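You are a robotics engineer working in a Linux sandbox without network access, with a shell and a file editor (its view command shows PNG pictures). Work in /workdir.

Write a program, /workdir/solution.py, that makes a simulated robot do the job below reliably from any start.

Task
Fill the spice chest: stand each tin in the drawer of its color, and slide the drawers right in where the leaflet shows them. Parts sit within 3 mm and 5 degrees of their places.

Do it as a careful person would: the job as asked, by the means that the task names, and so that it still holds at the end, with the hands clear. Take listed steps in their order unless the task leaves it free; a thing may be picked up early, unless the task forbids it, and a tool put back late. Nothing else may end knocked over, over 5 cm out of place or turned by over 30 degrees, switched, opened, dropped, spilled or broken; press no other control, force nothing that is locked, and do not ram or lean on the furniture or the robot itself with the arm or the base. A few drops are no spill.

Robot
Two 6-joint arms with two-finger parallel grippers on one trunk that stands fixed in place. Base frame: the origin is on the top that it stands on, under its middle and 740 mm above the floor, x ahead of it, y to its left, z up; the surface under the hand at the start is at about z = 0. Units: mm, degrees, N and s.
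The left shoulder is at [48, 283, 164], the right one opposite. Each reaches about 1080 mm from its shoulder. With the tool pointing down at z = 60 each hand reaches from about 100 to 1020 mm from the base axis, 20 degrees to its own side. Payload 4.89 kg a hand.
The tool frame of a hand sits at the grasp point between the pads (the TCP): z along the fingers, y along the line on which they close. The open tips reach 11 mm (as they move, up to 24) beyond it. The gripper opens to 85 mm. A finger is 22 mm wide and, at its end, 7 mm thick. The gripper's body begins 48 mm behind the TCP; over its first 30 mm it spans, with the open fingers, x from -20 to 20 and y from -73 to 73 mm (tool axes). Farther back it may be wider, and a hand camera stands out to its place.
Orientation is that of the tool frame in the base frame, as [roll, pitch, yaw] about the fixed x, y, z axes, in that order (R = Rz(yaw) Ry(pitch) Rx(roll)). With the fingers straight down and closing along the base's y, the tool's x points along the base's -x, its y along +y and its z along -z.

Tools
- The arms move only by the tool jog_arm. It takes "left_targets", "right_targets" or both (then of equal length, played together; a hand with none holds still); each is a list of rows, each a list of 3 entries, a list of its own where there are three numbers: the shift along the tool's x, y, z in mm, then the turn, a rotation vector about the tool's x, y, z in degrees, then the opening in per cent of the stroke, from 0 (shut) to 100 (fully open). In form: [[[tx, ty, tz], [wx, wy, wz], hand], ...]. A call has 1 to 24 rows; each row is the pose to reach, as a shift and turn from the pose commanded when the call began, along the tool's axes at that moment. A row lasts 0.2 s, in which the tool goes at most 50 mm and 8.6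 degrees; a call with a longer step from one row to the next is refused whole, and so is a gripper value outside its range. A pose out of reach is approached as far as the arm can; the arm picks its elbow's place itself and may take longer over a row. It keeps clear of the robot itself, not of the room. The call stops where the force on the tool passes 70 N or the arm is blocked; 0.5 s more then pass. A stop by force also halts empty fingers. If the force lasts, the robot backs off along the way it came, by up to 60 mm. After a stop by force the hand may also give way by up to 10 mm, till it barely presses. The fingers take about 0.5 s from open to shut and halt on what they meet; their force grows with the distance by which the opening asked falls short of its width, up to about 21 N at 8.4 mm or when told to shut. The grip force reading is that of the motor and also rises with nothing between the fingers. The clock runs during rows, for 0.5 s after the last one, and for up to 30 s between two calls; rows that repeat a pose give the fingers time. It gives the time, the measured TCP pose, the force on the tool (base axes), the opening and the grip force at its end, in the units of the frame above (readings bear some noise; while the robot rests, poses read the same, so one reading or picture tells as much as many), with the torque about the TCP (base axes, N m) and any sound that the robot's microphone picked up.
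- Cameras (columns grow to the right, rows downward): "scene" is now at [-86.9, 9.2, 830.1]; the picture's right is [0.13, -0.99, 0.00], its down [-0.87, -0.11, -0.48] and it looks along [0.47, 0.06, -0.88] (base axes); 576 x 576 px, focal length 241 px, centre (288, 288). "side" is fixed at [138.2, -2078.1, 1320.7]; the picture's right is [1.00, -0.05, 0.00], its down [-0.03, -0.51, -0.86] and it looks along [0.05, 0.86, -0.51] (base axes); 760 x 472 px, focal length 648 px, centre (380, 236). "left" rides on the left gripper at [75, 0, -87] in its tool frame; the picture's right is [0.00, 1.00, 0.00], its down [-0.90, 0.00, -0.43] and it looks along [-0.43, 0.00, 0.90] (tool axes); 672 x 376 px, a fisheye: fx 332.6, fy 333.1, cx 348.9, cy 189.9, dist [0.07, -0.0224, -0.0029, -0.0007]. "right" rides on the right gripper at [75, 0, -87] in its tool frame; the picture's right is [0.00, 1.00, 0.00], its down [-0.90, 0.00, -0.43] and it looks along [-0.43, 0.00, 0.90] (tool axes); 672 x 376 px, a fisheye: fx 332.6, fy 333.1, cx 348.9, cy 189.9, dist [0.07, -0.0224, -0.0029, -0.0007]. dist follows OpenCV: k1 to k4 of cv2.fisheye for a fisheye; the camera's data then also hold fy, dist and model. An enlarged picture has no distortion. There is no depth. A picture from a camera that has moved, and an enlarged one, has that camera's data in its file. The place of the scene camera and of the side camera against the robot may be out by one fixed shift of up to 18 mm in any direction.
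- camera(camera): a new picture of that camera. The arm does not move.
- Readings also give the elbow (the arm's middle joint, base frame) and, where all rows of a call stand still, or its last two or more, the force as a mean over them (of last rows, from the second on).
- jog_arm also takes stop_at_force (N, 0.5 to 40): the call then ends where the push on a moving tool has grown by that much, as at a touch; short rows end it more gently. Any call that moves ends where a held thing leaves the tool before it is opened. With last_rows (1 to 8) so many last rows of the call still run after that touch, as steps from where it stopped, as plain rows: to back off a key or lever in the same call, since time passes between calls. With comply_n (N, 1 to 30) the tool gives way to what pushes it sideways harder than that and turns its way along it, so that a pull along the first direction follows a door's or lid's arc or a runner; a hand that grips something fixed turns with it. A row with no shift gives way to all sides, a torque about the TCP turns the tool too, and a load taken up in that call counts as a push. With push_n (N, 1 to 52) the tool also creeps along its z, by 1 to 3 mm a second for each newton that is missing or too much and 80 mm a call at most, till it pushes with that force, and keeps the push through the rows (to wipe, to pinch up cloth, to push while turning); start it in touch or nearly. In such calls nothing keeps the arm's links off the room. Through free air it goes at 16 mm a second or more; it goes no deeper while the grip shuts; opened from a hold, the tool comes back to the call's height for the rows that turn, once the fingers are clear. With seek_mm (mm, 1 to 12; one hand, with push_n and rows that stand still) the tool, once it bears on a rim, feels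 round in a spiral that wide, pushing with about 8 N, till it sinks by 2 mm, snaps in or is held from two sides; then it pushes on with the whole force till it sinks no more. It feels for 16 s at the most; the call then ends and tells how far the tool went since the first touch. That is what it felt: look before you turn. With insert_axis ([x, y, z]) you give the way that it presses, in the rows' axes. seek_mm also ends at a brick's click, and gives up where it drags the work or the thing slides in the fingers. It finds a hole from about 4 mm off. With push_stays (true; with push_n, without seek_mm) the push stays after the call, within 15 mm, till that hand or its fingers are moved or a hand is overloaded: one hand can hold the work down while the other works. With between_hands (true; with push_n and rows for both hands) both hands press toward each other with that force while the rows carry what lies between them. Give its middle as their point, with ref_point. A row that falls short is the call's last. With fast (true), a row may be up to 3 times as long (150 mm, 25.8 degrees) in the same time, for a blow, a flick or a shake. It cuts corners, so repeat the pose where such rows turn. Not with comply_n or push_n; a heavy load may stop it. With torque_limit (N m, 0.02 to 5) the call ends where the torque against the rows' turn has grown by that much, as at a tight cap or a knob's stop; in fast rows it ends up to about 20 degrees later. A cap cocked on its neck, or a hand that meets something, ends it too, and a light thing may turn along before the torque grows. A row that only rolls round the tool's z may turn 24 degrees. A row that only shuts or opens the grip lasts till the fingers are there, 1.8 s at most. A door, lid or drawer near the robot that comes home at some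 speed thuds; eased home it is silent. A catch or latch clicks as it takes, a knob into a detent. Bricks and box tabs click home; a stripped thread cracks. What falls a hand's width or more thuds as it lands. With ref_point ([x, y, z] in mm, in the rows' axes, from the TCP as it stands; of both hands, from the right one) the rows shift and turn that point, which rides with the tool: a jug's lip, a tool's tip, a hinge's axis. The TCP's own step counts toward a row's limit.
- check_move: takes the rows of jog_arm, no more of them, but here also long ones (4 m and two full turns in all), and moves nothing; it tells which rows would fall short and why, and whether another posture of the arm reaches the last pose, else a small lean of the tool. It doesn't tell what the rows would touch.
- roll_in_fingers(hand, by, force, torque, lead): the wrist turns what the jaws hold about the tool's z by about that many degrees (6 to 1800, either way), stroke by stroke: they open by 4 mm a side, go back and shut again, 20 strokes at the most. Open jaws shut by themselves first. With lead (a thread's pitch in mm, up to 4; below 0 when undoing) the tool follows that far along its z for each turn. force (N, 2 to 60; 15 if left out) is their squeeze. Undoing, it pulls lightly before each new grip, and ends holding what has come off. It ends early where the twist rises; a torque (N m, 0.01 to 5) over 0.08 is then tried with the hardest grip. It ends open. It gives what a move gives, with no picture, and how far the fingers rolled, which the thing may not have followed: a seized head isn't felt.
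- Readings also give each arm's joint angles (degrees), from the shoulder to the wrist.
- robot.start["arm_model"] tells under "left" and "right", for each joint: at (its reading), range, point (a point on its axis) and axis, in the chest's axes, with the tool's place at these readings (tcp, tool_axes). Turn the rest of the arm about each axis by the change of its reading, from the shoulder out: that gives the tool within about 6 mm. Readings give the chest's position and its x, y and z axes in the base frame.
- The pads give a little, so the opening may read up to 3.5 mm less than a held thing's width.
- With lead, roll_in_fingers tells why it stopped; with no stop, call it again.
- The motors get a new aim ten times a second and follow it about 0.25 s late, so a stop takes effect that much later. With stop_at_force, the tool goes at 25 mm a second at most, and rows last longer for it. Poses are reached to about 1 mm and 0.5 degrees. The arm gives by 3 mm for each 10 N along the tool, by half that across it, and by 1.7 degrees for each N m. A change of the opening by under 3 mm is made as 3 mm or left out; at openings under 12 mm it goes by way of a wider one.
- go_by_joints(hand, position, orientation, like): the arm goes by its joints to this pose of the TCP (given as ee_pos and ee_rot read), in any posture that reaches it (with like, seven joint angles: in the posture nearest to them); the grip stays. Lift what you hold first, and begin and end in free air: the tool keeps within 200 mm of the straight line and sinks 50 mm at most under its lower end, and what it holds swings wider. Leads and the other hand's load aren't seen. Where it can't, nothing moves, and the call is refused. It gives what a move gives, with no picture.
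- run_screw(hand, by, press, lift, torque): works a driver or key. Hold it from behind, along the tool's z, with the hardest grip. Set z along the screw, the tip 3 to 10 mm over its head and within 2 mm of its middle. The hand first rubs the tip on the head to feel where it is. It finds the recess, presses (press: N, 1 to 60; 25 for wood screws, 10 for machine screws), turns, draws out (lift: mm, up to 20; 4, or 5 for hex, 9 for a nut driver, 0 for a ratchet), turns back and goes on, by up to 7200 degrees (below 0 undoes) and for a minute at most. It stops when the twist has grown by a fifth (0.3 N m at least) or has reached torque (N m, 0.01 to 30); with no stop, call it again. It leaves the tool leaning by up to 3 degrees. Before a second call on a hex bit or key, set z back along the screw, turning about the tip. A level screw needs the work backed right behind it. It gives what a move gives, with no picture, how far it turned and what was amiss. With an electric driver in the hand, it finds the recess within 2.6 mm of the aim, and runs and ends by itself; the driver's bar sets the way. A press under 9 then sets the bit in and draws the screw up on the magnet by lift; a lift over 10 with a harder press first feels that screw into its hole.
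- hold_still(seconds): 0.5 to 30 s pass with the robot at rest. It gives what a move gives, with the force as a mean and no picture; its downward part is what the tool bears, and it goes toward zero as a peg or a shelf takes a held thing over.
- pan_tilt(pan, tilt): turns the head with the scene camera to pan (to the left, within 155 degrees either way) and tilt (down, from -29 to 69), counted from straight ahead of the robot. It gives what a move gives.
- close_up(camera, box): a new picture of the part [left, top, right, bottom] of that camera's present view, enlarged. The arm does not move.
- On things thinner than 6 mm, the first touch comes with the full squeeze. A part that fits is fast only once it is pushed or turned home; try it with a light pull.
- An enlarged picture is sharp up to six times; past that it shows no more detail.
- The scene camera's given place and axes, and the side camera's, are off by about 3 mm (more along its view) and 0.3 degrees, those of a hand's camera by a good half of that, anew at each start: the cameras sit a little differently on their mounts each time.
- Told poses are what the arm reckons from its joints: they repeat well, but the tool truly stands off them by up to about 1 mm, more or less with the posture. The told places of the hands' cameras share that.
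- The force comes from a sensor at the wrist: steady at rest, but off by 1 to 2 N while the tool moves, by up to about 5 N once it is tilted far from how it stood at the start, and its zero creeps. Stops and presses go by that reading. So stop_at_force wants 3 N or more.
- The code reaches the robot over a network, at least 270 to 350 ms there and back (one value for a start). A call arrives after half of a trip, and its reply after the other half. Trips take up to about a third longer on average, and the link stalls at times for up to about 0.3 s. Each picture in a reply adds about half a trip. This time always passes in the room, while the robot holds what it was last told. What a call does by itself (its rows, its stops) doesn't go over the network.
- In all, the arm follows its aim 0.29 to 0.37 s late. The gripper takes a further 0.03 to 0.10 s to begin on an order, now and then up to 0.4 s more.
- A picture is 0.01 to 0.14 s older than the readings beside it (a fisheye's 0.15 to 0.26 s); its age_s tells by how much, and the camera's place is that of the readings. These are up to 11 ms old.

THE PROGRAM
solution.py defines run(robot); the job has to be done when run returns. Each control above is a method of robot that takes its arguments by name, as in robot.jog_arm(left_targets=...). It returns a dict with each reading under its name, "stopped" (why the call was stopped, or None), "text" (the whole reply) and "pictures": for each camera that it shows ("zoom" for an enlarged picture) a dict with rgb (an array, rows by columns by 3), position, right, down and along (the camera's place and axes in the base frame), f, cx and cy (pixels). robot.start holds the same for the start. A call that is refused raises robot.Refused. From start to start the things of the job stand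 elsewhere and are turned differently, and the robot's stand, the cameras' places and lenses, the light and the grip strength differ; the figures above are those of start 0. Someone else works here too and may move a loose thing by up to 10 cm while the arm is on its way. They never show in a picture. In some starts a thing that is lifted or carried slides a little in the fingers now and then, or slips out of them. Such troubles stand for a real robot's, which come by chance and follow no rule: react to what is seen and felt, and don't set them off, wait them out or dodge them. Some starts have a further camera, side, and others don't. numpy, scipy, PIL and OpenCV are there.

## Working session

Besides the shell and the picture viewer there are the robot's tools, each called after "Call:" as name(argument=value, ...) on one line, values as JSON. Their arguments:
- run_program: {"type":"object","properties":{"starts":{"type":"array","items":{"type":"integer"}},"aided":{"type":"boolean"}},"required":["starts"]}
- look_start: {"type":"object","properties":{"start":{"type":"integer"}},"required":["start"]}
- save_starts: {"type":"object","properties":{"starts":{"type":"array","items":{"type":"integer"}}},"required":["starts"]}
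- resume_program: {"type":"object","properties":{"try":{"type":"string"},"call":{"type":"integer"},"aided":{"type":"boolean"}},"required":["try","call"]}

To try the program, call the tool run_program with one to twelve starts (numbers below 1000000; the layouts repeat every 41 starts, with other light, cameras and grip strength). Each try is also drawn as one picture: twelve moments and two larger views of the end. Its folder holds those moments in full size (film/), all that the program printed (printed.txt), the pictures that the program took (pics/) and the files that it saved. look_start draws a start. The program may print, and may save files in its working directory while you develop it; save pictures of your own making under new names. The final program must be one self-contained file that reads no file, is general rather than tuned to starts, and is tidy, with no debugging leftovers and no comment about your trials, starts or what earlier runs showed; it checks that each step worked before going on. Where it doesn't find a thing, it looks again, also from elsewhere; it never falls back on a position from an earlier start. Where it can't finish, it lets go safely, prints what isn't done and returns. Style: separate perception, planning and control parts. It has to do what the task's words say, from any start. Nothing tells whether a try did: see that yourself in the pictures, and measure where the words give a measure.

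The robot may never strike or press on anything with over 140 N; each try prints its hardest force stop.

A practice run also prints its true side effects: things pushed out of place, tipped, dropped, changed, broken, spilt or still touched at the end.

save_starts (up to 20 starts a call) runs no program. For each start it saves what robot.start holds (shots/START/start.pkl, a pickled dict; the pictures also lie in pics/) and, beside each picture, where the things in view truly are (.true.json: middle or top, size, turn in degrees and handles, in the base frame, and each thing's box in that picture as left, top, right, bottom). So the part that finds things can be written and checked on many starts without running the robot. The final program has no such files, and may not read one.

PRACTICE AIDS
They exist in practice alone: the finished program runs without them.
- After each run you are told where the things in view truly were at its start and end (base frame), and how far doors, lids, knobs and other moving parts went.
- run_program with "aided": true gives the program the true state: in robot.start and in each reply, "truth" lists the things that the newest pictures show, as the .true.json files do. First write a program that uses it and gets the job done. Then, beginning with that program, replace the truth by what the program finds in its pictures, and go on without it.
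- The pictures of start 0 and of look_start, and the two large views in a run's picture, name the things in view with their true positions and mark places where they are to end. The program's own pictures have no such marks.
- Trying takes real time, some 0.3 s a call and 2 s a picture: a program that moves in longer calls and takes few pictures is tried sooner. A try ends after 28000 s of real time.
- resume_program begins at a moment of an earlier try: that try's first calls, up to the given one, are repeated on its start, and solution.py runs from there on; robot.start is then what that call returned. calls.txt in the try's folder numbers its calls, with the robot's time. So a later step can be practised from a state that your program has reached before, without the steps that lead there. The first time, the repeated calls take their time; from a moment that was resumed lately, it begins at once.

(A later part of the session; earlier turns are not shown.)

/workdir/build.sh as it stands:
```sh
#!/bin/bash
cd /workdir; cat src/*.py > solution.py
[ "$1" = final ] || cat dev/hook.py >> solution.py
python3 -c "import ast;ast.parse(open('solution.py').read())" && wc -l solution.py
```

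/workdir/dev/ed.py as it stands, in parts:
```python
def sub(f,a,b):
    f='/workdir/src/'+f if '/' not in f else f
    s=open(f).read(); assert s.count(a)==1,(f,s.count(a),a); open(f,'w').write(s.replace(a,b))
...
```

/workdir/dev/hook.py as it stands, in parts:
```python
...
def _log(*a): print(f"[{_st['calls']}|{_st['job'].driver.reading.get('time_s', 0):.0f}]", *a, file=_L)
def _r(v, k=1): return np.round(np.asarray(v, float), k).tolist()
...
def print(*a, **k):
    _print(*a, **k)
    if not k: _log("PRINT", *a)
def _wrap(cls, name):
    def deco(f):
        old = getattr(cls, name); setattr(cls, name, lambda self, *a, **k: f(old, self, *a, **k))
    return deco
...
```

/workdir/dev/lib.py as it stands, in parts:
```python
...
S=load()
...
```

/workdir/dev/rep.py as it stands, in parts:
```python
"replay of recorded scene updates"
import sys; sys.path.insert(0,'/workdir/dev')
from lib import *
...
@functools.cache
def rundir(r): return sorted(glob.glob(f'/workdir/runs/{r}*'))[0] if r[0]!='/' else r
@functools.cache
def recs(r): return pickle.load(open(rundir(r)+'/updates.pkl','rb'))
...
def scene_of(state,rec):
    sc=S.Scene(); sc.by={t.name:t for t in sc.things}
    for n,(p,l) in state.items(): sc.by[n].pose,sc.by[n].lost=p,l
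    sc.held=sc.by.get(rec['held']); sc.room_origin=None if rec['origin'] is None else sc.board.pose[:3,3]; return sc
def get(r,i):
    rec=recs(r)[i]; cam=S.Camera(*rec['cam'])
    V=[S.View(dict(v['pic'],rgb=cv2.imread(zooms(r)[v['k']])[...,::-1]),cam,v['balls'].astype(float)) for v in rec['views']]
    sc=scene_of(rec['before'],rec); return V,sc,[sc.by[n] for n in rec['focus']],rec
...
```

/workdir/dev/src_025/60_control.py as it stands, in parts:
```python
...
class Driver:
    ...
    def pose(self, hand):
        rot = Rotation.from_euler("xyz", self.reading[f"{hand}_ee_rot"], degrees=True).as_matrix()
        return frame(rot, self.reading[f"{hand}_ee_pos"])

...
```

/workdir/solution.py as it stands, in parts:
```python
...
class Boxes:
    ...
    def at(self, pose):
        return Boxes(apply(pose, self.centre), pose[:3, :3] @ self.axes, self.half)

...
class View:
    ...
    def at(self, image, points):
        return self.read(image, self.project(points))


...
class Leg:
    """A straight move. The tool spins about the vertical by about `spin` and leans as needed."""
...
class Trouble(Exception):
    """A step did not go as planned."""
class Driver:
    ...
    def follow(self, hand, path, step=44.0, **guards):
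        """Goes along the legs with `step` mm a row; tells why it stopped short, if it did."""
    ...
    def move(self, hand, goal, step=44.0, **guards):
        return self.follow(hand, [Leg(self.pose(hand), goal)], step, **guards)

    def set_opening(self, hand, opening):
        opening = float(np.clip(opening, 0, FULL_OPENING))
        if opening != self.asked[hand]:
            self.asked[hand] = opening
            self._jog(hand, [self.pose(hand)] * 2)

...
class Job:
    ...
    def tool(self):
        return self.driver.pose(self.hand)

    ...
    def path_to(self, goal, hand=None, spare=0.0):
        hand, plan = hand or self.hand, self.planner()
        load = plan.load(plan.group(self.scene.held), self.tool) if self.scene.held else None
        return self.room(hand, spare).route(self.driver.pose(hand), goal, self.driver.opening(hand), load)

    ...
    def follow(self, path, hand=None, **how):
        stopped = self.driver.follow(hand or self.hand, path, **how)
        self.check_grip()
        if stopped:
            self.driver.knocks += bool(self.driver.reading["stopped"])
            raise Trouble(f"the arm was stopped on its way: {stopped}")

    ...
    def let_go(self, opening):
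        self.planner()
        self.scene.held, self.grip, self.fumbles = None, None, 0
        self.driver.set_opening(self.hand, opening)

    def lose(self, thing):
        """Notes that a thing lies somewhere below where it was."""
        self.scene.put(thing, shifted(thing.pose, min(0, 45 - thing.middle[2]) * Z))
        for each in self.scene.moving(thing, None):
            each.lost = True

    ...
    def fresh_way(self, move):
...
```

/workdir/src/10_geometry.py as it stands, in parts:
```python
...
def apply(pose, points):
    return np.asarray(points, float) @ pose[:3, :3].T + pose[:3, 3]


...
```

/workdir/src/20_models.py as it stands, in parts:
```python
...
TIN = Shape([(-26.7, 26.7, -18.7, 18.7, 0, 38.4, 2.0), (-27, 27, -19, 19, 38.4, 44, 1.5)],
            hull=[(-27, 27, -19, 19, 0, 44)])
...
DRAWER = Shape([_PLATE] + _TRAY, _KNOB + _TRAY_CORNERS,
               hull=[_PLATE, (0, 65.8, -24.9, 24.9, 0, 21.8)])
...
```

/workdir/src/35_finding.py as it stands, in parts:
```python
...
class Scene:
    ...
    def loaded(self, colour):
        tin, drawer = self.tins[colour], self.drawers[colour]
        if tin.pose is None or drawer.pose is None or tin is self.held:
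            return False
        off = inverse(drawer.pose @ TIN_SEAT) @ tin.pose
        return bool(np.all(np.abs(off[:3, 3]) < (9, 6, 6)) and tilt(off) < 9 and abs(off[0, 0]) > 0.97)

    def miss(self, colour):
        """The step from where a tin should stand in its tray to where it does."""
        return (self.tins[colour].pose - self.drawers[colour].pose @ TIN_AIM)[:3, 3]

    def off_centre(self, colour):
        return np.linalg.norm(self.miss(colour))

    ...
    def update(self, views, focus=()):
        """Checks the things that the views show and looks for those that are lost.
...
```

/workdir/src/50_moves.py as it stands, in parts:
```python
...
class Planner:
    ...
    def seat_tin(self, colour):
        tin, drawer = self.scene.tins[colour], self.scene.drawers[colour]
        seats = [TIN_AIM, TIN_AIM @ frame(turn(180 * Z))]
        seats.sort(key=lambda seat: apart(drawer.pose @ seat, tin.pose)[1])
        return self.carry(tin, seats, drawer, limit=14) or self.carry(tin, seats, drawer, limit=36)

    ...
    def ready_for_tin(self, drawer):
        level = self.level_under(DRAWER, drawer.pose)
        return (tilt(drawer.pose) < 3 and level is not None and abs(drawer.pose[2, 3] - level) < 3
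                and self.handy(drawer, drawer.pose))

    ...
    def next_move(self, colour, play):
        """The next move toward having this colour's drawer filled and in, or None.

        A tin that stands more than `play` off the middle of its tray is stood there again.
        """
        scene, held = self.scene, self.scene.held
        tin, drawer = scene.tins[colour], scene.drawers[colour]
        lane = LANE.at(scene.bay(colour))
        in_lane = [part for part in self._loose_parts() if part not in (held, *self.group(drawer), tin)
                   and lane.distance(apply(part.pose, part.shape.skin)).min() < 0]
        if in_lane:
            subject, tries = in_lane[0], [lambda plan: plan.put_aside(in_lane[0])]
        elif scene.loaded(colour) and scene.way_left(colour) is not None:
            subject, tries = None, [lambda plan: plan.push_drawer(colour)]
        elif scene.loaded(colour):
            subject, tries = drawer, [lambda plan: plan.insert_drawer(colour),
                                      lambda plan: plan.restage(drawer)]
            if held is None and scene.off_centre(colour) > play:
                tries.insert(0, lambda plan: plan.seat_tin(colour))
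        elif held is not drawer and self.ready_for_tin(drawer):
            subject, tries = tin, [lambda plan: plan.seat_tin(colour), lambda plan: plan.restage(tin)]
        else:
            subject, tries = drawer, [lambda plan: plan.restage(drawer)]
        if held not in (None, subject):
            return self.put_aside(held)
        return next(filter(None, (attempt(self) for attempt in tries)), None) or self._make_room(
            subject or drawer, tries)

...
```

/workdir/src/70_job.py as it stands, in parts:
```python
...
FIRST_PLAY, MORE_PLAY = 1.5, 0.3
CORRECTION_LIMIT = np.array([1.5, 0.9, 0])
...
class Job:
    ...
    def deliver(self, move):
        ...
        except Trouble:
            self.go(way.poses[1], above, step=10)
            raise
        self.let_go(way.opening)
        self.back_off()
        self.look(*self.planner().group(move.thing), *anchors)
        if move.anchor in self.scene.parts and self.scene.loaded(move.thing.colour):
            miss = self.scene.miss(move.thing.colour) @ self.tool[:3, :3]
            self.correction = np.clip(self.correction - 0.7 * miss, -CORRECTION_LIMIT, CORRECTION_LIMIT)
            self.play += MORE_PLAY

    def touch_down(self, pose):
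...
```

```bash
cd /workdir && cat > dev/hook_drop2.py <<'EOF'


# ---- practice: let each filled drawer go once on its way ----
_dropped = set(); _rng = np.random.default_rng()
@_wrap(Job, "deliver")
def _(old, self, move):
    t = self.scene.held
    if move.anchor is self.scene.chest and t not in _dropped:
        _dropped.add(t); path = self.path_to(self.fresh_way(move).poses[0])
        if path:
            if _rng.random() < .5: self.follow(path)
            else:
                k = _rng.integers(len(path)); self.follow(path[:k] + [Leg(path[k].start, path[k].at([_rng.uniform(.1, .9)])[0])])
            _log("DROP", _r(self.tool[:3, 3]))
            self.let_go(self.grip.width + 6); self.driver.set_opening(self.hand, 70); self.lose(t)
            raise Trouble("practice drop")
    return old(self, move)
EOF
./build.sh && cat dev/hook_drop2.py >> solution.py
```

```text
2479 solution.py
```

Call:
run_program(starts=[6022,6023,6025,6026], aided=true)

```text
start 6022: the program ran to its end; ended at 1306 s after 613 calls; force stops 0; side effects: none; picture: runs/027_start6022/film.png
truly, at the start (base frame, mm): red spice drawer middle [196.0, -90.0, 43.0], turned -90.0 degrees; cinnamon tin middle [296.0, 415.0, 36.0], turned -8.0 degrees; yellow spice drawer middle [101.0, 284.0, 29.0], turned 160.0 degrees; ginger tin middle [336.0, -139.0, 36.0], turned 87.0 degrees; blue spice drawer middle [223.0, -218.0, 43.0], turned -8.0 degrees; cloves tin middle [297.0, 274.0, 36.0], turned 123.0 degrees; green spice drawer middle [177.0, 9.0, 43.0], turned 38.0 degrees; nutmeg tin middle [220.0, 373.0, 36.0], turned -59.0 degrees; cream spice drawer middle [103.0, 152.0, 35.0], turned 162.0 degrees; allspice tin middle [339.0, -80.0, 36.0], turned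 -90.0 degrees; spice chest leaflet middle [594.0, -199.0, 133.0], turned -88.0 degrees; spice chest middle [359.0, 100.0, 107.0], turned -90.0 degrees; birch pastry board middle [299.0, 100.0, 7.0], turned -90.0 degrees
truly, at the end (base frame, mm): red spice drawer middle [340.0, 163.0, 71.0], turned -91.0 degrees; cinnamon tin middle [350.0, 162.0, 68.0], turned -90.0 degrees; yellow spice drawer middle [341.0, 100.0, 71.0], turned -90.0 degrees; ginger tin middle [350.0, 99.0, 68.0], turned 90.0 degrees; blue spice drawer middle [341.0, 36.0, 71.0], turned -90.0 degrees; cloves tin middle [351.0, 37.0, 68.0], turned 88.0 degrees; green spice drawer middle [381.0, 131.0, 134.0], turned -90.0 degrees; nutmeg tin middle [389.0, 131.0, 131.0], turned 90.0 degrees; cream spice drawer middle [381.0, 67.0, 134.0], turned -90.0 degrees; allspice tin middle [390.0, 67.0, 131.0], turned 90.0 degrees; spice chest middle [359.0, 100.0, 107.0], turned -90.0 degrees; birch pastry board middle [299.0, 100.0, 7.0], turned -90.0 degrees
Red tin: the fingers did not close on the red tin as they should.
Red drawer: practice drop.
Yellow drawer: practice drop.
Green drawer: the green drawer slipped out of the fingers.
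Green drawer: the green drawer slipped out of the fingers.
Blue drawer: practice drop.
Green drawer: practice drop.
No way was found to go on with the green drawer.
Green tin: the green tin slipped out of the fingers.
Green tin: the green tin slipped out of the fingers.
Cream drawer: practice drop.
All five drawers are filled and in.

start 6023: the program ran to its end; ended at 1573 s after 696 calls; force stops 0; side effects: none; picture: runs/027_start6023/film.png
truly, at the start (base frame, mm): red spice drawer middle [263.0, -141.0, 43.0], turned -134.0 degrees; cinnamon tin middle [367.0, 374.0, 36.0], turned -88.0 degrees; yellow spice drawer middle [153.0, 297.0, 29.0], turned 6.0 degrees; ginger tin middle [369.0, -160.0, 36.0], turned -90.0 degrees; blue spice drawer middle [250.0, -296.0, 39.0], turned -50.0 degrees; cloves tin middle [341.0, 263.0, 36.0], turned 108.0 degrees; green spice drawer middle [221.0, 1.0, 43.0], turned 129.0 degrees; nutmeg tin middle [259.0, 380.0, 36.0], turned -90.0 degrees; cream spice drawer middle [224.0, 161.0, 43.0], turned 40.0 degrees; allspice tin middle [389.0, -80.0, 36.0], turned -90.0 degrees; spice chest middle [409.0, 100.0, 107.0], turned -90.0 degrees; spice chest leaflet middle [633.0, -155.0, 133.0], turned -91.0 degrees; birch pastry board middle [349.0, 100.0, 7.0], turned -90.0 degrees
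truly, at the end (base frame, mm): red spice drawer middle [391.0, 163.0, 71.0], turned -90.0 degrees; cinnamon tin middle [400.0, 164.0, 68.0], turned -91.0 degrees; yellow spice drawer middle [390.0, 99.0, 71.0], turned -91.0 degrees; ginger tin middle [396.0, 100.0, 68.0], turned -91.0 degrees; blue spice drawer middle [391.0, 35.0, 71.0], turned -90.0 degrees; cloves tin middle [400.0, 35.0, 68.0], turned 91.0 degrees; green spice drawer middle [431.0, 131.0, 134.0], turned -90.0 degrees; nutmeg tin middle [440.0, 131.0, 131.0], turned -90.0 degrees; cream spice drawer middle [431.0, 67.0, 134.0], turned -90.0 degrees; allspice tin middle [440.0, 67.0, 131.0], turned 89.0 degrees; spice chest middle [409.0, 100.0, 107.0], turned -90.0 degrees; birch pastry board middle [349.0, 100.0, 7.0], turned -90.0 degrees
truly, parts that move: red gift box left inner wall turns from 90 (shut) to 0 (open) degrees: 0 at the start, 0 to 0 on the way, 0 at the end
Red drawer: practice drop.
Yellow drawer: practice drop.
Blue drawer: practice drop.
Green drawer: practice drop.
No way was found to go on with the green drawer.
No way was found to go on with the green drawer.
No way was found to go on with the green drawer.
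Cream drawer: practice drop.
All five drawers are filled and in.

start 6025: the program ran to its end; ended at 2026 s after 870 calls; force stops 0; side effects: none; picture: runs/027_start6025/film.png
truly, at the start (base frame, mm): red spice drawer middle [148.0, -86.0, 29.0], turned 24.0 degrees; cinnamon tin middle [349.0, 360.0, 36.0], turned -90.0 degrees; yellow spice drawer middle [232.0, 310.0, 43.0], turned 67.0 degrees; ginger tin middle [341.0, -151.0, 36.0], turned 159.0 degrees; blue spice drawer middle [200.0, -257.0, 43.0], turned -76.0 degrees; cloves tin middle [408.0, 258.0, 36.0], turned 165.0 degrees; green spice drawer middle [237.0, 44.0, 43.0], turned -178.0 degrees; nutmeg tin middle [240.0, 405.0, 36.0], turned 149.0 degrees; cream spice drawer middle [210.0, 179.0, 43.0], turned 14.0 degrees; allspice tin middle [389.0, -80.0, 36.0], turned -90.0 degrees; spice chest middle [409.0, 100.0, 107.0], turned -90.0 degrees; spice chest leaflet middle [632.0, -215.0, 133.0], turned -88.0 degrees; birch pastry board middle [349.0, 100.0, 7.0], turned -90.0 degrees
truly, at the end (base frame, mm): red spice drawer middle [391.0, 163.0, 71.0], turned -90.0 degrees; cinnamon tin middle [401.0, 163.0, 68.0], turned 90.0 degrees; yellow spice drawer middle [391.0, 99.0, 71.0], turned -90.0 degrees; ginger tin middle [396.0, 98.0, 68.0], turned 90.0 degrees; blue spice drawer middle [391.0, 36.0, 71.0], turned -90.0 degrees; cloves tin middle [400.0, 37.0, 68.0], turned 89.0 degrees; green spice drawer middle [431.0, 132.0, 134.0], turned -90.0 degrees; nutmeg tin middle [440.0, 131.0, 131.0], turned -91.0 degrees; cream spice drawer middle [431.0, 67.0, 134.0], turned -90.0 degrees; allspice tin middle [441.0, 67.0, 131.0], turned -89.0 degrees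; spice chest middle [409.0, 100.0, 107.0], turned -90.0 degrees; birch pastry board middle [349.0, 100.0, 7.0], turned -90.0 degrees
truly, parts that move: red gift box left inner wall turns from 90 (shut) to 0 (open) degrees: 0 at the start, 0 to 0 on the way, 0 at the end
Red drawer: practice drop.
Yellow drawer: practice drop.
Blue drawer: practice drop.
Blue tin: the blue tin did not come down as far as it should.
Green drawer: practice drop.
Green tin: the fingers met something on their way down to the green tin.
Cream drawer: practice drop.
The cream tin was not found.
Cream drawer: the cream drawer cannot go where it was meant to.
All five drawers are filled and in.

start 6026: the program ran to its end; ended at 1081 s after 505 calls; force stops 0; side effects: none; picture: runs/027_start6026/film.png
truly, at the start (base frame, mm): red spice drawer middle [168.0, -186.0, 43.0], turned -119.0 degrees; cinnamon tin middle [256.0, 312.0, 36.0], turned -23.0 degrees; yellow spice drawer middle [114.0, 193.0, 38.0], turned 93.0 degrees; ginger tin middle [309.0, -239.0, 36.0], turned -2.0 degrees; blue spice drawer middle [155.0, -303.0, 43.0], turned -78.0 degrees; cloves tin middle [318.0, 154.0, 36.0], turned -84.0 degrees; green spice drawer middle [200.0, -34.0, 43.0], turned 51.0 degrees; nutmeg tin middle [125.0, 264.0, 32.0], turned 38.0 degrees; cream spice drawer middle [216.0, 119.0, 43.0], turned 6.0 degrees; allspice tin middle [335.0, -161.0, 36.0], turned 94.0 degrees; spice chest leaflet middle [591.0, -259.0, 133.0], turned -88.0 degrees; spice chest middle [359.0, 0.0, 107.0], turned -90.0 degrees; birch pastry board middle [299.0, 0.0, 7.0], turned -90.0 degrees
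truly, at the end (base frame, mm): red spice drawer middle [341.0, 62.0, 71.0], turned -90.0 degrees; cinnamon tin middle [351.0, 63.0, 68.0], turned -91.0 degrees; yellow spice drawer middle [341.0, -1.0, 71.0], turned -90.0 degrees; ginger tin middle [351.0, -1.0, 68.0], turned 90.0 degrees; blue spice drawer middle [341.0, -65.0, 71.0], turned -90.0 degrees; cloves tin middle [350.0, -66.0, 68.0], turned -89.0 degrees; green spice drawer middle [381.0, 31.0, 134.0], turned -90.0 degrees; cream spice drawer middle [381.0, -33.0, 134.0], turned -90.0 degrees; allspice tin middle [391.0, -33.0, 131.0], turned 90.0 degrees; spice chest middle [359.0, 0.0, 107.0], turned -90.0 degrees; birch pastry board middle [299.0, 0.0, 7.0], turned -90.0 degrees
Red drawer: practice drop.
Yellow drawer: practice drop.
Blue drawer: practice drop.
Blue drawer: the blue drawer did not go in.
Green drawer: practice drop.
Cream drawer: practice drop.
All five drawers are filled and in.
```

```bash
cd /workdir && for r in 6023 6025; do echo == $r; awk '/Yellow drawer: practice drop/{f=1} /MOVE blue|MOVE green|MOVE cream/{if(f&&g)exit} /push yellow/{g=1} f' runs/027_start$r/log.txt | grep -v " jog " | cut -c1-150; done
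```

```text
== 6023
[167|345] PRINT Yellow drawer: practice drop.
[172|351] LOOK #35 4.0s held=None
[172|351]       yellow drawer  q-1.00 [302.0, 103.0, 54.0] d [-16.6, 3.6, 8.7] 40.8 err [-0.2, -0.3, -0.3] yaw 0.6 tilt 41.1/41
[172|351]       yellow tin  q-1.00 [311.0, 103.0, 58.0] d [-18.0, 3.7, 15.6] 40.8 err [3.7, -1.2, 2.1] yaw 0.6 tilt 41.1/41
[172|351] MOVE yellow drawer right -> chest w49.8 c0 lean 0
[174|357] LOOK #36 0.3s held=None
[174|357]       chest  q0.83 [409.0, 99.0, 107.0] d [-0.1, -0.0, 0.0] 0.0 err [0.5, -0.6, 0.0] yaw -0.2 tilt 0.0/0
[174|357]       yellow tin  q0.76 [308.0, 104.0, 56.0] d [-2.6, 0.8, -2.3] 0.0 err [1.1, -0.4, -0.2] yaw 0.6 tilt 41.1/41
[177|362] LOOK #37 0.2s held=None
[177|362]       yellow drawer  q0.94 [302.0, 103.0, 54.0] d [0.3, 0.2, 0.1] 0.2 err [0.1, -0.1, -0.2] yaw 0.4 tilt 41.1/41
[177|362]       yellow tin  q0.77 [308.0, 104.0, 56.0] d [0.3, 0.9, 0.1] 0.2 err [1.4, 0.4, -0.1] yaw 0.4 tilt 41.1/41
[183|375] LOOK #38 0.1s held=yellow drawer
[183|375]       chest  q0.91 [410.0, 99.0, 107.0] d [0.7, -0.0, -0.0] 0.1 err [1.2, -0.7, 0.0] yaw -0.1 tilt 0.0/0
[183|375]       yellow drawer  q0.96 [318.0, 99.0, 141.0] d [0.2, 0.0, 0.2] 0.4 err [0.3, 0.2, -0.1] yaw -0.1 tilt 0.1/0
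[186|380] LOOK #39 0.1s held=yellow drawer
[186|380]       yellow drawer  q0.96 [319.0, 100.0, 77.0] d [0.1, 0.0, 0.1] 0.0 err [0.5, -0.3, 0.2] yaw -0.1 tilt 0.1/0
[194|393] LOOK #40 0.3s held=None
[194|393]       chest  q0.88 [410.0, 99.0, 107.0] d [-0.2, -0.0, 0.0] 0.0 err [1.0, -0.7, 0.0] yaw -0.1 tilt 0.0/0
[194|393]       yellow drawer  q0.93 [337.0, 99.0, 70.0] d [-0.3, -0.1, 0.0] 0.5 err [-0.1, -0.6, -0.5] yaw -0.6 tilt 0.1/0
[194|393]       yellow tin  q0.88 [343.0, 100.0, 68.0] d [-0.3, -1.0, -0.0] 0.5 err [0.1, -0.0, -0.0] yaw -0.6 tilt 0.1/0
[194|393] MOVE push yellow drawer right
[203|414] LOOK #41 0.2s held=None
[203|414]       chest  q0.85 [410.0, 99.0, 107.0] d [-0.1, -0.0, 0.0] 0.0 err [0.9, -0.7, 0.0] yaw -0.1 tilt 0.0/0
[203|414]       yellow drawer  q0.93 [391.0, 99.0, 71.0] d [-0.0, -0.5, 0.0] 0.0 err [-0.2, -0.2, -0.5] yaw -0.1 tilt 0.0/0
== 6025
[262|609] PRINT Yellow drawer: practice drop.
[267|615] LOOK #56 4.0s held=None
[267|615]       yellow drawer  q-1.00 [296.0, 88.0, 55.0] d [-23.4, -12.8, 9.9] 50.3 err [-0.3, 0.6, 0.9] yaw -0.3 tilt 45.5/45
[267|615]       yellow tin  q-1.00 [304.0, 91.0, 60.0] d [-25.1, -10.8, 17.5] 50.3 err [1.6, 2.8, 4.0] yaw -0.3 tilt 45.5/45
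[267|615] MOVE yellow drawer right -> chest w49.8 c0 lean 0
[269|622] LOOK #57 0.3s held=None
[269|622]       chest  q0.81 [409.0, 101.0, 107.0] d [0.1, -0.1, -0.0] 0.0 err [0.4, 0.6, -0.0] yaw -0.0 tilt 0.0/0
[269|622]       yellow tin  q0.86 [302.0, 89.0, 57.0] d [-1.8, -2.0, -2.5] 0.0 err [-0.2, 0.8, 1.5] yaw -0.3 tilt 45.5/45
[272|627] LOOK #58 2.0s held=None
[272|627]       yellow drawer  q0.90 [295.0, 87.0, 55.0] d [-0.9, -0.4, -0.2] 0.4 err [-1.2, 0.2, 0.7] yaw -0.0 tilt 45.7/45
[272|627]       yellow tin  q0.61 [301.0, 88.0, 57.0] d [-0.8, -0.7, -0.1] 0.4 err [-1.1, 0.1, 1.4] yaw -0.0 tilt 45.7/45
[278|642] LOOK #59 0.2s held=yellow drawer
[278|642]       chest  q0.87 [410.0, 101.0, 107.0] d [0.4, 0.2, -0.0] 0.1 err [0.8, 0.8, -0.0] yaw 0.0 tilt 0.0/0
[278|642]       yellow drawer  q0.89 [318.0, 101.0, 140.0] d [0.2, -0.0, -0.3] 0.1 err [-0.6, 0.4, 1.0] yaw -0.0 tilt 0.1/0
[281|648] LOOK #60 0.1s held=yellow drawer
[281|648]       yellow drawer  q0.89 [319.0, 102.0, 76.0] d [0.2, 0.1, -0.3] 0.0 err [0.0, 0.5, 0.7] yaw 0.0 tilt 0.1/0
[289|661] LOOK #61 0.2s held=None
[289|661]       chest  q0.84 [409.0, 101.0, 107.0] d [-0.4, -0.3, -0.0] 0.1 err [0.4, 0.6, -0.0] yaw 0.1 tilt 0.0/0
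[289|661]       yellow drawer  q0.88 [338.0, 100.0, 72.0] d [-0.6, -0.0, 0.0] 0.3 err [-0.6, 0.1, 0.9] yaw 0.3 tilt 0.4/0
[289|661]       yellow tin  q0.91 [345.0, 99.0, 69.0] d [0.1, 0.3, 0.0] 0.3 err [0.2, -0.0, 1.4] yaw 0.3 tilt 0.4/0
[289|661] MOVE push yellow drawer right
[298|683] LOOK #62 0.3s held=None
[298|683]       chest  q0.82 [409.0, 101.0, 107.0] d [0.0, -0.0, -0.0] 0.1 err [0.4, 0.5, -0.0] yaw -0.0 tilt 0.0/0
[298|683]       yellow drawer  q0.94 [390.0, 100.0, 70.0] d [-0.0, -0.9, 0.0] 0.0 err [-0.8, 0.7, -0.5] yaw 0.1 tilt 0.0/0
```

```bash
cd /workdir && cat > /tmp/g.py <<'EOF'
import sys; sys.path.insert(0,'/workdir/dev')
from rep import *
rows=[]
for r in sys.argv[1:]:
  for d in sorted(glob.glob(f'/workdir/runs/{r}*')):
    for i,rec in enumerate(recs(d)):
        h=rec['held']
        if not h or 'drawer' not in h or len(rec['views'])>1: continue
        c=h.split()[0]; sc=scene_of(rec['before'],rec)
        if not sc.loaded(c) or c+' tin' not in rec['truth'] or h not in rec['truth']: continue
        V,sc,f,rec=get(d,i); t,dr=sc.tins[c],sc.drawers[c]; ax=dr.pose[:3,:3]
        m0=sc.miss(c)@ax; sc.update(V,f+[t])
        true=(np.subtract(rec['truth'][c+' tin']['centre'],rec['truth'][h]['centre'])@ax)-(S.apply(S.TIN_AIM,S.TIN.middle)-S.DRAWER.middle)
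        if not sc.loaded(c): print(d[-13:],i,c,'NOT LOADED'); continue
        m=sc.miss(c)@ax; rows.append([*true[:2],*(m0-true)[:2],*(m-true)[:2],np.linalg.norm(m)])
        if np.linalg.norm(m)>2 or np.linalg.norm(true[:2])>2.5: print(d[-13:],i,c,'true',true[:2].round(1),'before',m0[:2].round(1),'seen',m[:2].round(1),flush=True)
    recs.cache_clear()
rows=np.array(rows); print(len(rows),'mean',rows.mean(0).round(2),'sd',rows.std(0).round(2))
EOF
python3 /tmp/g.py 027 026 > /tmp/a.txt & python3 /tmp/g.py 023; wait; cat /tmp/a.txt
```

```text
023_start6004 12 red true [-2.1 -1. ] before [-1.6  0.5] seen [-4.  -0.4]
023_start6004 13 red true [-1.1 -0. ] before [-1.6  0.5] seen [-3.3 -0.2]
023_start6004 26 yellow true [-1.1 -2. ] before [-1.2 -0.7] seen [-4.  -1.5]
023_start6004 27 yellow true [-1.1 -1.9] before [-1.2 -0.7] seen [-4.  -1.5]
023_start6004 46 blue true [-0.1 -1. ] before [-0.  -1.1] seen [-4.  -0.5]
023_start6004 47 blue true [-0.1 -1. ] before [-0.  -1.1] seen [-4. -1.]
023_start6004 64 green true [ 0.9 -0.1] before [-1.  -0.3] seen [-4.  0.]
023_start6004 65 green true [-0.1 -0. ] before [-1.  -0.3] seen [-4.   0.1]
023_start6004 78 cream true [ 0.9 -0. ] before [0.3 0.2] seen [-4.   0.2]
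023_start6004 79 cream true [-0.1  0. ] before [0.3 0.2] seen [-3.6  0.2]
023_start6006 12 red true [-1.1  1. ] before [-0.   0.9] seen [-1.9  0.7]
023_start6006 40 blue true [1.9 1.1] before [1.2 0.7] seen [-3.9  1. ]
023_start6013 74 cream NOT LOADED
023_start6014 69 cream true [-1.1 -2. ] before [-1.1 -0.5] seen [ 2.  -1.1]
023_start6015 17 red true [-0.1 -1. ] before [-0.7  0.1] seen [-4.  -0.8]
023_start6015 18 red true [-0.1 -1. ] before [-0.7  0.1] seen [-4.  -0.8]
023_start6015 27 yellow true [-0.1 -1. ] before [-1.3 -0.1] seen [-4.  -0.4]
023_start6015 28 yellow true [-0.1 -1. ] before [-1.3 -0.1] seen [-4.  -0.5]
023_start6015 45 blue true [ 0.9 -0. ] before [-0.3  1.2] seen [-4.   0.6]
023_start6015 46 blue true [-0.1  1. ] before [-0.3  1.2] seen [-4.   0.4]
023_start6015 55 green true [-0.1 -0. ] before [-0.6  0.7] seen [2.  0.4]
023_start6015 56 green true [-0.1  0.9] before [-0.6  0.7] seen [2.2 0.5]
023_start6015 69 cream true [-0.1 -1. ] before [-1.1 -0.8] seen [3.  1.2]
023_start6015 70 cream true [-1.1 -1. ] before [-1.1 -0.8] seen [-4.  -1.1]
023_start6018 51 green true [-0.1 -0. ] before [1.1 0.3] seen [2.4 0. ]
023_start6019 48 blue true [-0.1  0. ] before [-0.9  0.7] seen [-4.  -0.2]
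023_start6019 49 blue true [ 0.9 -0.9] before [-0.9  0.7] seen [-4.  -0.3]
119 mean [ 0.   -0.15 -0.22  0.16 -0.57  0.01  1.53] sd [0.7  0.83 0.65 0.8  1.76 0.46 1.23]
027_start6023 38 yellow true [-4.1  1. ] before [-4.   1.5] seen [-4.   0.5]
027_start6023 39 yellow true [-4.1  0. ] before [-4.   1.5] seen [-4.   0.4]
027_start6025 38 red true [-0.1 -0. ] before [-0.9  0.3] seen [-2.4 -0.5]
027_start6025 59 yellow true [-5.1 -2. ] before [-4.  -1.5] seen [-4.  -1.5]
027_start6025 60 yellow true [-4.1 -1. ] before [-4.  -1.5] seen [-4.  -1.2]
027_start6025 92 blue true [-1.1  0.9] before [0.  0.8] seen [-4.   1.3]
027_start6025 175 cream true [-0.1 -1.1] before [-1.1 -1.2] seen [-4.  -0.7]
027_start6026 22 red true [-0.1  1. ] before [0.6 0.5] seen [-4.   0.3]
027_start6026 49 yellow true [-0.1 -0. ] before [0.9 1. ] seen [-3.8  0.3]
027_start6026 87 green true [ 0.9 -0. ] before [1.  0.6] seen [-4.   0.6]
027_start6026 88 green true [0.9 1. ] before [1.  0.6] seen [-4.   0.5]
026_start6029 72 blue true [-1.1  0.1] before [-1.2  0.3] seen [-2.5  0.4]
86 mean [-0.38 -0.16 -0.04  0.14 -0.38  0.03  1.29] sd [1.13 0.77 0.6  0.68 1.35 0.42 1.12]
```

```bash
cd /workdir && cat > /tmp/e.py <<'EOF'
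import sys; sys.path.insert(0,'/workdir/dev')
from ed import *
sub('50_moves.py','''            if held is None and scene.off_centre(colour) > play:
                tries.insert(0, lambda plan: plan.seat_tin(colour))
''','''            if scene.off_centre(colour) > play and (held is drawer or not self.ready_for_tin(drawer)):
                tries.reverse()
            if scene.off_centre(colour) > play and held is None:
                tries.insert(0, lambda plan: plan.seat_tin(colour))
''')
sub('70_job.py','''CORRECTION_LIMIT, CORRECTION_LIMIT)
            self.play += MORE_PLAY
''','''CORRECTION_LIMIT, CORRECTION_LIMIT)
        self.play += MORE_PLAY * self.scene.loaded(move.thing.colour)
''')
EOF
python3 /tmp/e.py; for r in 6022 6023; do echo == $r; awk '/Green drawer: practice drop/{f=1} f' runs/027_start$r/log.txt | grep -v " jog " | grep "green\|Green\|MOVE\|PRINT" | head -48| cut -c1-150; done
```

```text
== 6022
[336|694] PRINT Green drawer: practice drop.
[341|700]       green drawer  q-1.00 [219.0, 72.0, 42.0] d [-89.7, -60.6, -3.5] 170.8 err [0.6, -0.8, 0.5] yaw 89.5 tilt 89.5/90
[341|700]       green tin  q-1.00 [112.0, 136.0, 25.0] d [-206.3, 3.3, -17.5] 141.2 err [-2.4, -1.2, -3.9] yaw 3.0 tilt 121.1/137
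[341|700] MOVE green drawer right -> [180.0, 60.0, 14.0] w6.8 c16 lean 45
[344|711]       green drawer  q0.91 [218.0, 73.0, 42.0] d [-0.3, 1.0, 0.1] 0.4 err [0.3, 0.2, 0.6] yaw 89.5 tilt 89.8/90
[351|729] LOOK #70 0.1s held=green drawer
[351|729]       green drawer  q0.92 [200.0, 60.0, 117.0] d [-0.0, 0.3, -0.7] 0.6 err [-0.9, 0.0, 0.3] yaw -0.5 tilt 0.7/0
[354|735] LOOK #71 0.1s held=green drawer
[354|735]       green drawer  q0.96 [202.0, 60.0, 54.0] d [0.0, 0.0, 0.1] 0.1 err [-0.3, -0.3, 0.5] yaw 0.1 tilt 0.2/0
[359|743]       green drawer  q0.97 [201.0, 59.0, 42.0] d [-0.2, -1.0, -0.5] 0.3 err [-0.0, -1.1, -0.5] yaw 0.3 tilt 0.0/0
[359|743] MOVE green drawer right -> [181.0, -120.0, 14.0] w49.8 c0 lean 0
[362|767]       green drawer  q0.92 [201.0, 59.0, 42.0] d [0.4, 0.4, 0.0] 0.1 err [0.4, -0.7, -0.5] yaw 0.2 tilt 0.0/0
[368|780] LOOK #74 0.1s held=green drawer
[368|780]       green drawer  q0.95 [202.0, -121.0, 118.0] d [-0.3, -0.1, 0.4] 0.1 err [0.2, -0.6, 0.3] yaw 0.2 tilt 0.2/0
[371|785] LOOK #75 0.1s held=green drawer
[371|785]       green drawer  q0.95 [203.0, -120.0, 55.0] d [-0.0, -0.0, 0.1] 0.1 err [-0.3, 0.0, 0.8] yaw -0.2 tilt 0.0/0
[376|793]       green drawer  q0.93 [203.0, -120.0, 43.0] d [0.1, -0.2, 0.0] 0.1 err [-0.3, -0.0, -0.3] yaw -0.1 tilt 0.1/0
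[376|793] PRINT No way was found to go on with the green drawer.
[389|845]       green tin  q0.55 [113.0, 137.0, 29.0] d [1.3, 1.2, 4.1] 101.2 err [-1.2, 0.0, 0.2] yaw 0.0 tilt 137.3/137
[393|851] MOVE green tin right -> [191.0, 119.0, 33.0] w54.0 c5 lean 15
[396|861]       green tin  q0.90 [114.0, 137.0, 29.0] d [1.1, -0.1, -0.1] 0.5 err [-0.0, -0.1, 0.1] yaw 0.5 tilt 137.5/137
[402|875] LOOK #81 0.1s held=green tin
[402|875]       green tin  q0.93 [201.0, 100.0, 109.0] d [-0.0, -0.2, -0.3] 0.6 err [-0.5, -0.4, 0.7] yaw -6.9 tilt 90.9/89
[405|880] LOOK #82 0.1s held=green tin
[405|880]       green tin  q0.93 [202.0, 99.0, 45.0] d [0.2, -0.2, -0.0] 0.2 err [-0.1, -0.9, 0.4] yaw -6.9 tilt 90.1/88
[410|888]       green tin  q0.86 [202.0, 100.0, 33.0] d [-0.1, -0.2, -0.6] 0.7 err [-0.2, -0.8, 0.0] yaw 43.5 tilt 90.0/90
[410|888] MOVE green tin right -> [202.0, 100.0, 14.0] w54.0 c5 lean 45
[412|894]       green tin  q0.79 [201.0, 102.0, 33.0] d [-0.3, 1.4, -0.0] 0.0 err [-0.6, 0.6, 0.0] yaw 43.5 tilt 90.0/90
[418|909] LOOK #85 0.1s held=green tin
[418|909]       green tin  q0.96 [202.0, 100.0, 113.0] d [0.0, -0.3, 0.3] 0.0 err [-0.3, -0.7, 1.1] yaw -0.1 tilt 0.1/0
[421|915] LOOK #86 0.1s held=green tin
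[421|915]       green tin  q0.96 [201.0, 99.0, 49.0] d [0.0, -0.1, 0.0] 0.1 err [-0.2, -0.9, 0.6] yaw -0.0 tilt 0.1/0
[426|922]       green tin  q0.93 [202.0, 100.0, 36.0] d [0.6, -0.7, -0.8] 1.1 err [0.9, -1.4, -0.0] yaw 1.1 tilt 0.0/0
[426|922] MOVE green tin right -> green drawer w38.0 c1 lean 0
[429|930]       green tin  q0.84 [201.0, 101.0, 36.0] d [-0.5, 1.6, -0.0] 0.8 err [0.4, 0.2, -0.0] yaw 0.3 tilt 0.0/0
[435|945] PRINT Green tin: the green tin slipped out of the fingers.
[440|951]       green tin  q-1.00 [219.0, 18.0, 36.0] d [-11.8, 59.6, -9.0] 7.8 err [0.8, -0.0, 0.0] yaw 0.3 tilt 0.0/0
[440|951] MOVE green tin right -> green drawer w38.0 c1 lean 0
[443|956]       green tin  q0.83 [219.0, 18.0, 36.0] d [0.1, -0.2, -0.0] 0.6 err [0.9, -0.2, 0.0] yaw 0.8 tilt 0.0/0
[448|969] PRINT Green tin: the green tin slipped out of the fingers.
[453|975]       green tin  q-1.00 [226.0, 30.0, 36.0] d [6.5, 12.4, -9.0] 7.8 err [-0.4, -0.1, -0.0] yaw -0.3 tilt 0.0/0
[453|975] MOVE green tin left -> green drawer w38.0 c1 lean 0
[459|993]       green tin  q0.86 [227.0, 30.0, 36.0] d [1.2, 0.2, -0.0] 0.4 err [0.8, 0.1, -0.0] yaw -0.7 tilt 0.0/0
[465|1006] LOOK #94 1.2s held=green tin
[465|1006]       green drawer  q0.87 [203.0, -120.0, 43.0] d [0.5, 0.0, 0.0] 0.1 err [0.2, 0.0, -0.3] yaw -0.2 tilt 0.1/0
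[465|1006]       green tin  q0.86 [247.0, -120.0, 131.0] d [-0.3, -0.1, -0.3] 0.7 err [0.5, 0.0, -0.4] yaw 0.0 tilt 0.8/0
[468|1013] LOOK #95 0.9s held=green tin
[468|1013]       green tin  q0.84 [215.0, -120.0, 66.0] d [1.6, -0.0, -1.8] 3.2 err [2.3, -0.4, -1.9] yaw -0.4 tilt 3.2/1
== 6023
[333|685] PRINT Green drawer: practice drop.
[338|690]       green drawer  q-1.00 [257.0, 112.0, 29.0] d [-99.9, -19.2, -16.0] 153.7 err [-0.8, -1.0, 0.0] yaw 0.1 tilt 152.9/152
[338|690]       green tin  q-1.00 [248.0, 108.0, 27.0] d [-117.4, -23.3, -15.6] 153.7 err [47.5, -35.1, -9.1] yaw -21.9 tilt 152.9/180
[338|690] MOVE cream drawer right -> [230.0, 320.0, 14.0] w49.8 c0 lean 0
[355|746] PRINT No way was found to go on with the green drawer.
[372|803] PRINT No way was found to go on with the green drawer.
[389|882] PRINT No way was found to go on with the green drawer.
[389|882] MOVE cream tin left -> cream drawer w38.0 c9 lean 0
[406|944] MOVE cream drawer right -> chest w49.8 c0 lean 0
[419|975] PRINT Cream drawer: practice drop.
[424|981] MOVE cream tin right -> [151.0, 81.0, 27.0] w38.0 c9 lean 45
[428|996]       green tin  q1.00 [201.0, 145.0, 36.0] d [-47.2, 36.9, 9.1] 159.7 err [1.3, 0.7, 0.0] yaw 1.0 tilt 180.0/180
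[443|1030] MOVE cream tin left -> [151.0, 59.0, 0.0] w38.0 c9 lean 45
[463|1078] MOVE cream tin left -> cream drawer w38.0 c1 lean 0
[480|1115] MOVE cream tin left -> cream drawer w38.0 c1 lean 0
[496|1145] MOVE cream drawer left -> chest w49.8 c0 lean 0
[504|1164] MOVE cream tin left -> cream drawer w38.0 c1 lean 0
[521|1195] MOVE cream drawer left -> chest w49.8 c0 lean 0
[547|1254] MOVE push cream drawer left
[557|1276] MOVE green drawer right -> [227.0, 45.0, 80.0] w57.0 c14 lean 45
[561|1289]       green drawer  q0.94 [256.0, 115.0, 29.0] d [-1.1, 3.1, 0.0] 2.5 err [0.1, -0.9, 0.1] yaw -0.4 tilt 152.8/152
[561|1289]       green tin  q0.75 [201.0, 143.0, 37.0] d [-0.2, -1.4, 1.1] 3.9 err [1.1, -0.6, 1.1] yaw 0.4 tilt 176.1/180
[567|1303] LOOK #117 1.6s held=green drawer
[567|1303]       green drawer  q0.93 [252.0, 58.0, 135.0] d [-0.2, -0.3, 0.3] 0.1 err [-0.2, -0.9, 0.8] yaw -4.7 tilt 89.3/89
[570|1310] LOOK #118 0.1s held=green drawer
[570|1310]       green drawer  q0.91 [252.0, 59.0, 70.0] d [0.3, 0.2, -0.6] 1.0 err [1.2, -0.5, 0.1] yaw -8.4 tilt 90.9/89
[575|1317]       green drawer  q0.85 [280.0, 77.0, 29.0] d [28.5, 17.3, -30.1] 62.4 err [0.3, -1.1, 0.3] yaw -0.3 tilt 152.3/152
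[575|1317]       green tin  q0.75 [201.0, 143.0, 36.0] d [-0.2, -0.3, -1.1] 3.9 err [0.9, -0.9, -0.0] yaw 0.6 tilt 180.0/180
[575|1317] MOVE green drawer right -> [227.0, 25.0, 80.0] w49.8 c12 lean 45
[579|1330]       green drawer  q0.92 [282.0, 78.0, 29.0] d [1.3, 1.4, -0.1] 0.1 err [1.6, 0.3, 0.1] yaw -0.4 tilt 152.2/152
[585|1343] LOOK #121 0.5s held=green drawer
[585|1343]       green drawer  q0.98 [252.0, 39.0, 135.0] d [-0.5, -0.1, -0.7] 0.3 err [1.1, -0.5, 0.5] yaw 89.3 tilt 90.0/90
[588|1348] LOOK #122 0.1s held=green drawer
[588|1348]       green drawer  q1.00 [253.0, 40.0, 71.0] d [0.0, 0.0, -0.1] 0.0 err [1.5, -0.3, 0.9] yaw 65.8 tilt 89.9/90
[593|1356]       green drawer  q0.98 [253.0, 40.0, 58.0] d [0.8, 0.3, -0.4] 0.3 err [1.5, 0.6, -0.6] yaw 41.7 tilt 90.0/90
[593|1356] MOVE green drawer left -> [232.0, -2.0, 14.0] w57.0 c14 lean 45
[597|1369]       green drawer  q0.94 [253.0, 39.0, 58.0] d [0.3, -0.2, -0.0] 0.4 err [1.8, 0.4, -0.6] yaw 26.1 tilt 90.0/90
[603|1384] LOOK #125 0.1s held=green drawer
[603|1384]       green drawer  q0.93 [233.0, 18.0, 117.0] d [-0.0, -0.2, -1.1] 0.6 err [0.8, -0.8, 0.4] yaw 0.2 tilt 0.3/1
[606|1389] LOOK #126 0.1s held=green drawer
[606|1389]       green drawer  q0.98 [232.0, 18.0, 54.0] d [-0.0, -0.1, -0.1] 0.0 err [0.7, -0.7, 0.3] yaw 0.3 tilt 0.3/1
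[611|1396]       green drawer  q0.98 [232.0, 19.0, 43.0] d [0.8, -0.5, -1.0] 0.3 err [0.3, -0.1, -0.5] yaw -0.0 tilt 0.0/0
[611|1396] MOVE green tin left -> [221.0, 120.0, 41.0] w38.0 c0 lean 45
[615|1411]       green tin  q0.80 [200.0, 145.0, 36.0] d [-0.7, 1.0, -0.0] 0.4 err [0.4, 0.8, 0.0] yaw -0.1 tilt 180.0/180
[621|1425] LOOK #129 0.1s held=green tin
[621|1425]       green tin  q0.88 [231.0, 138.0, 116.0] d [-0.2, -0.3, -0.6] 0.0 err [-0.6, -1.0, 0.8] yaw 32.4 tilt 90.2/90
[624|1430] LOOK #130 0.1s held=green tin
[624|1430]       green tin  q0.92 [231.0, 139.0, 51.0] d [0.3, 0.4, -1.9] 0.2 err [-0.6, -0.3, -2.1] yaw 18.7 tilt 89.6/90
```

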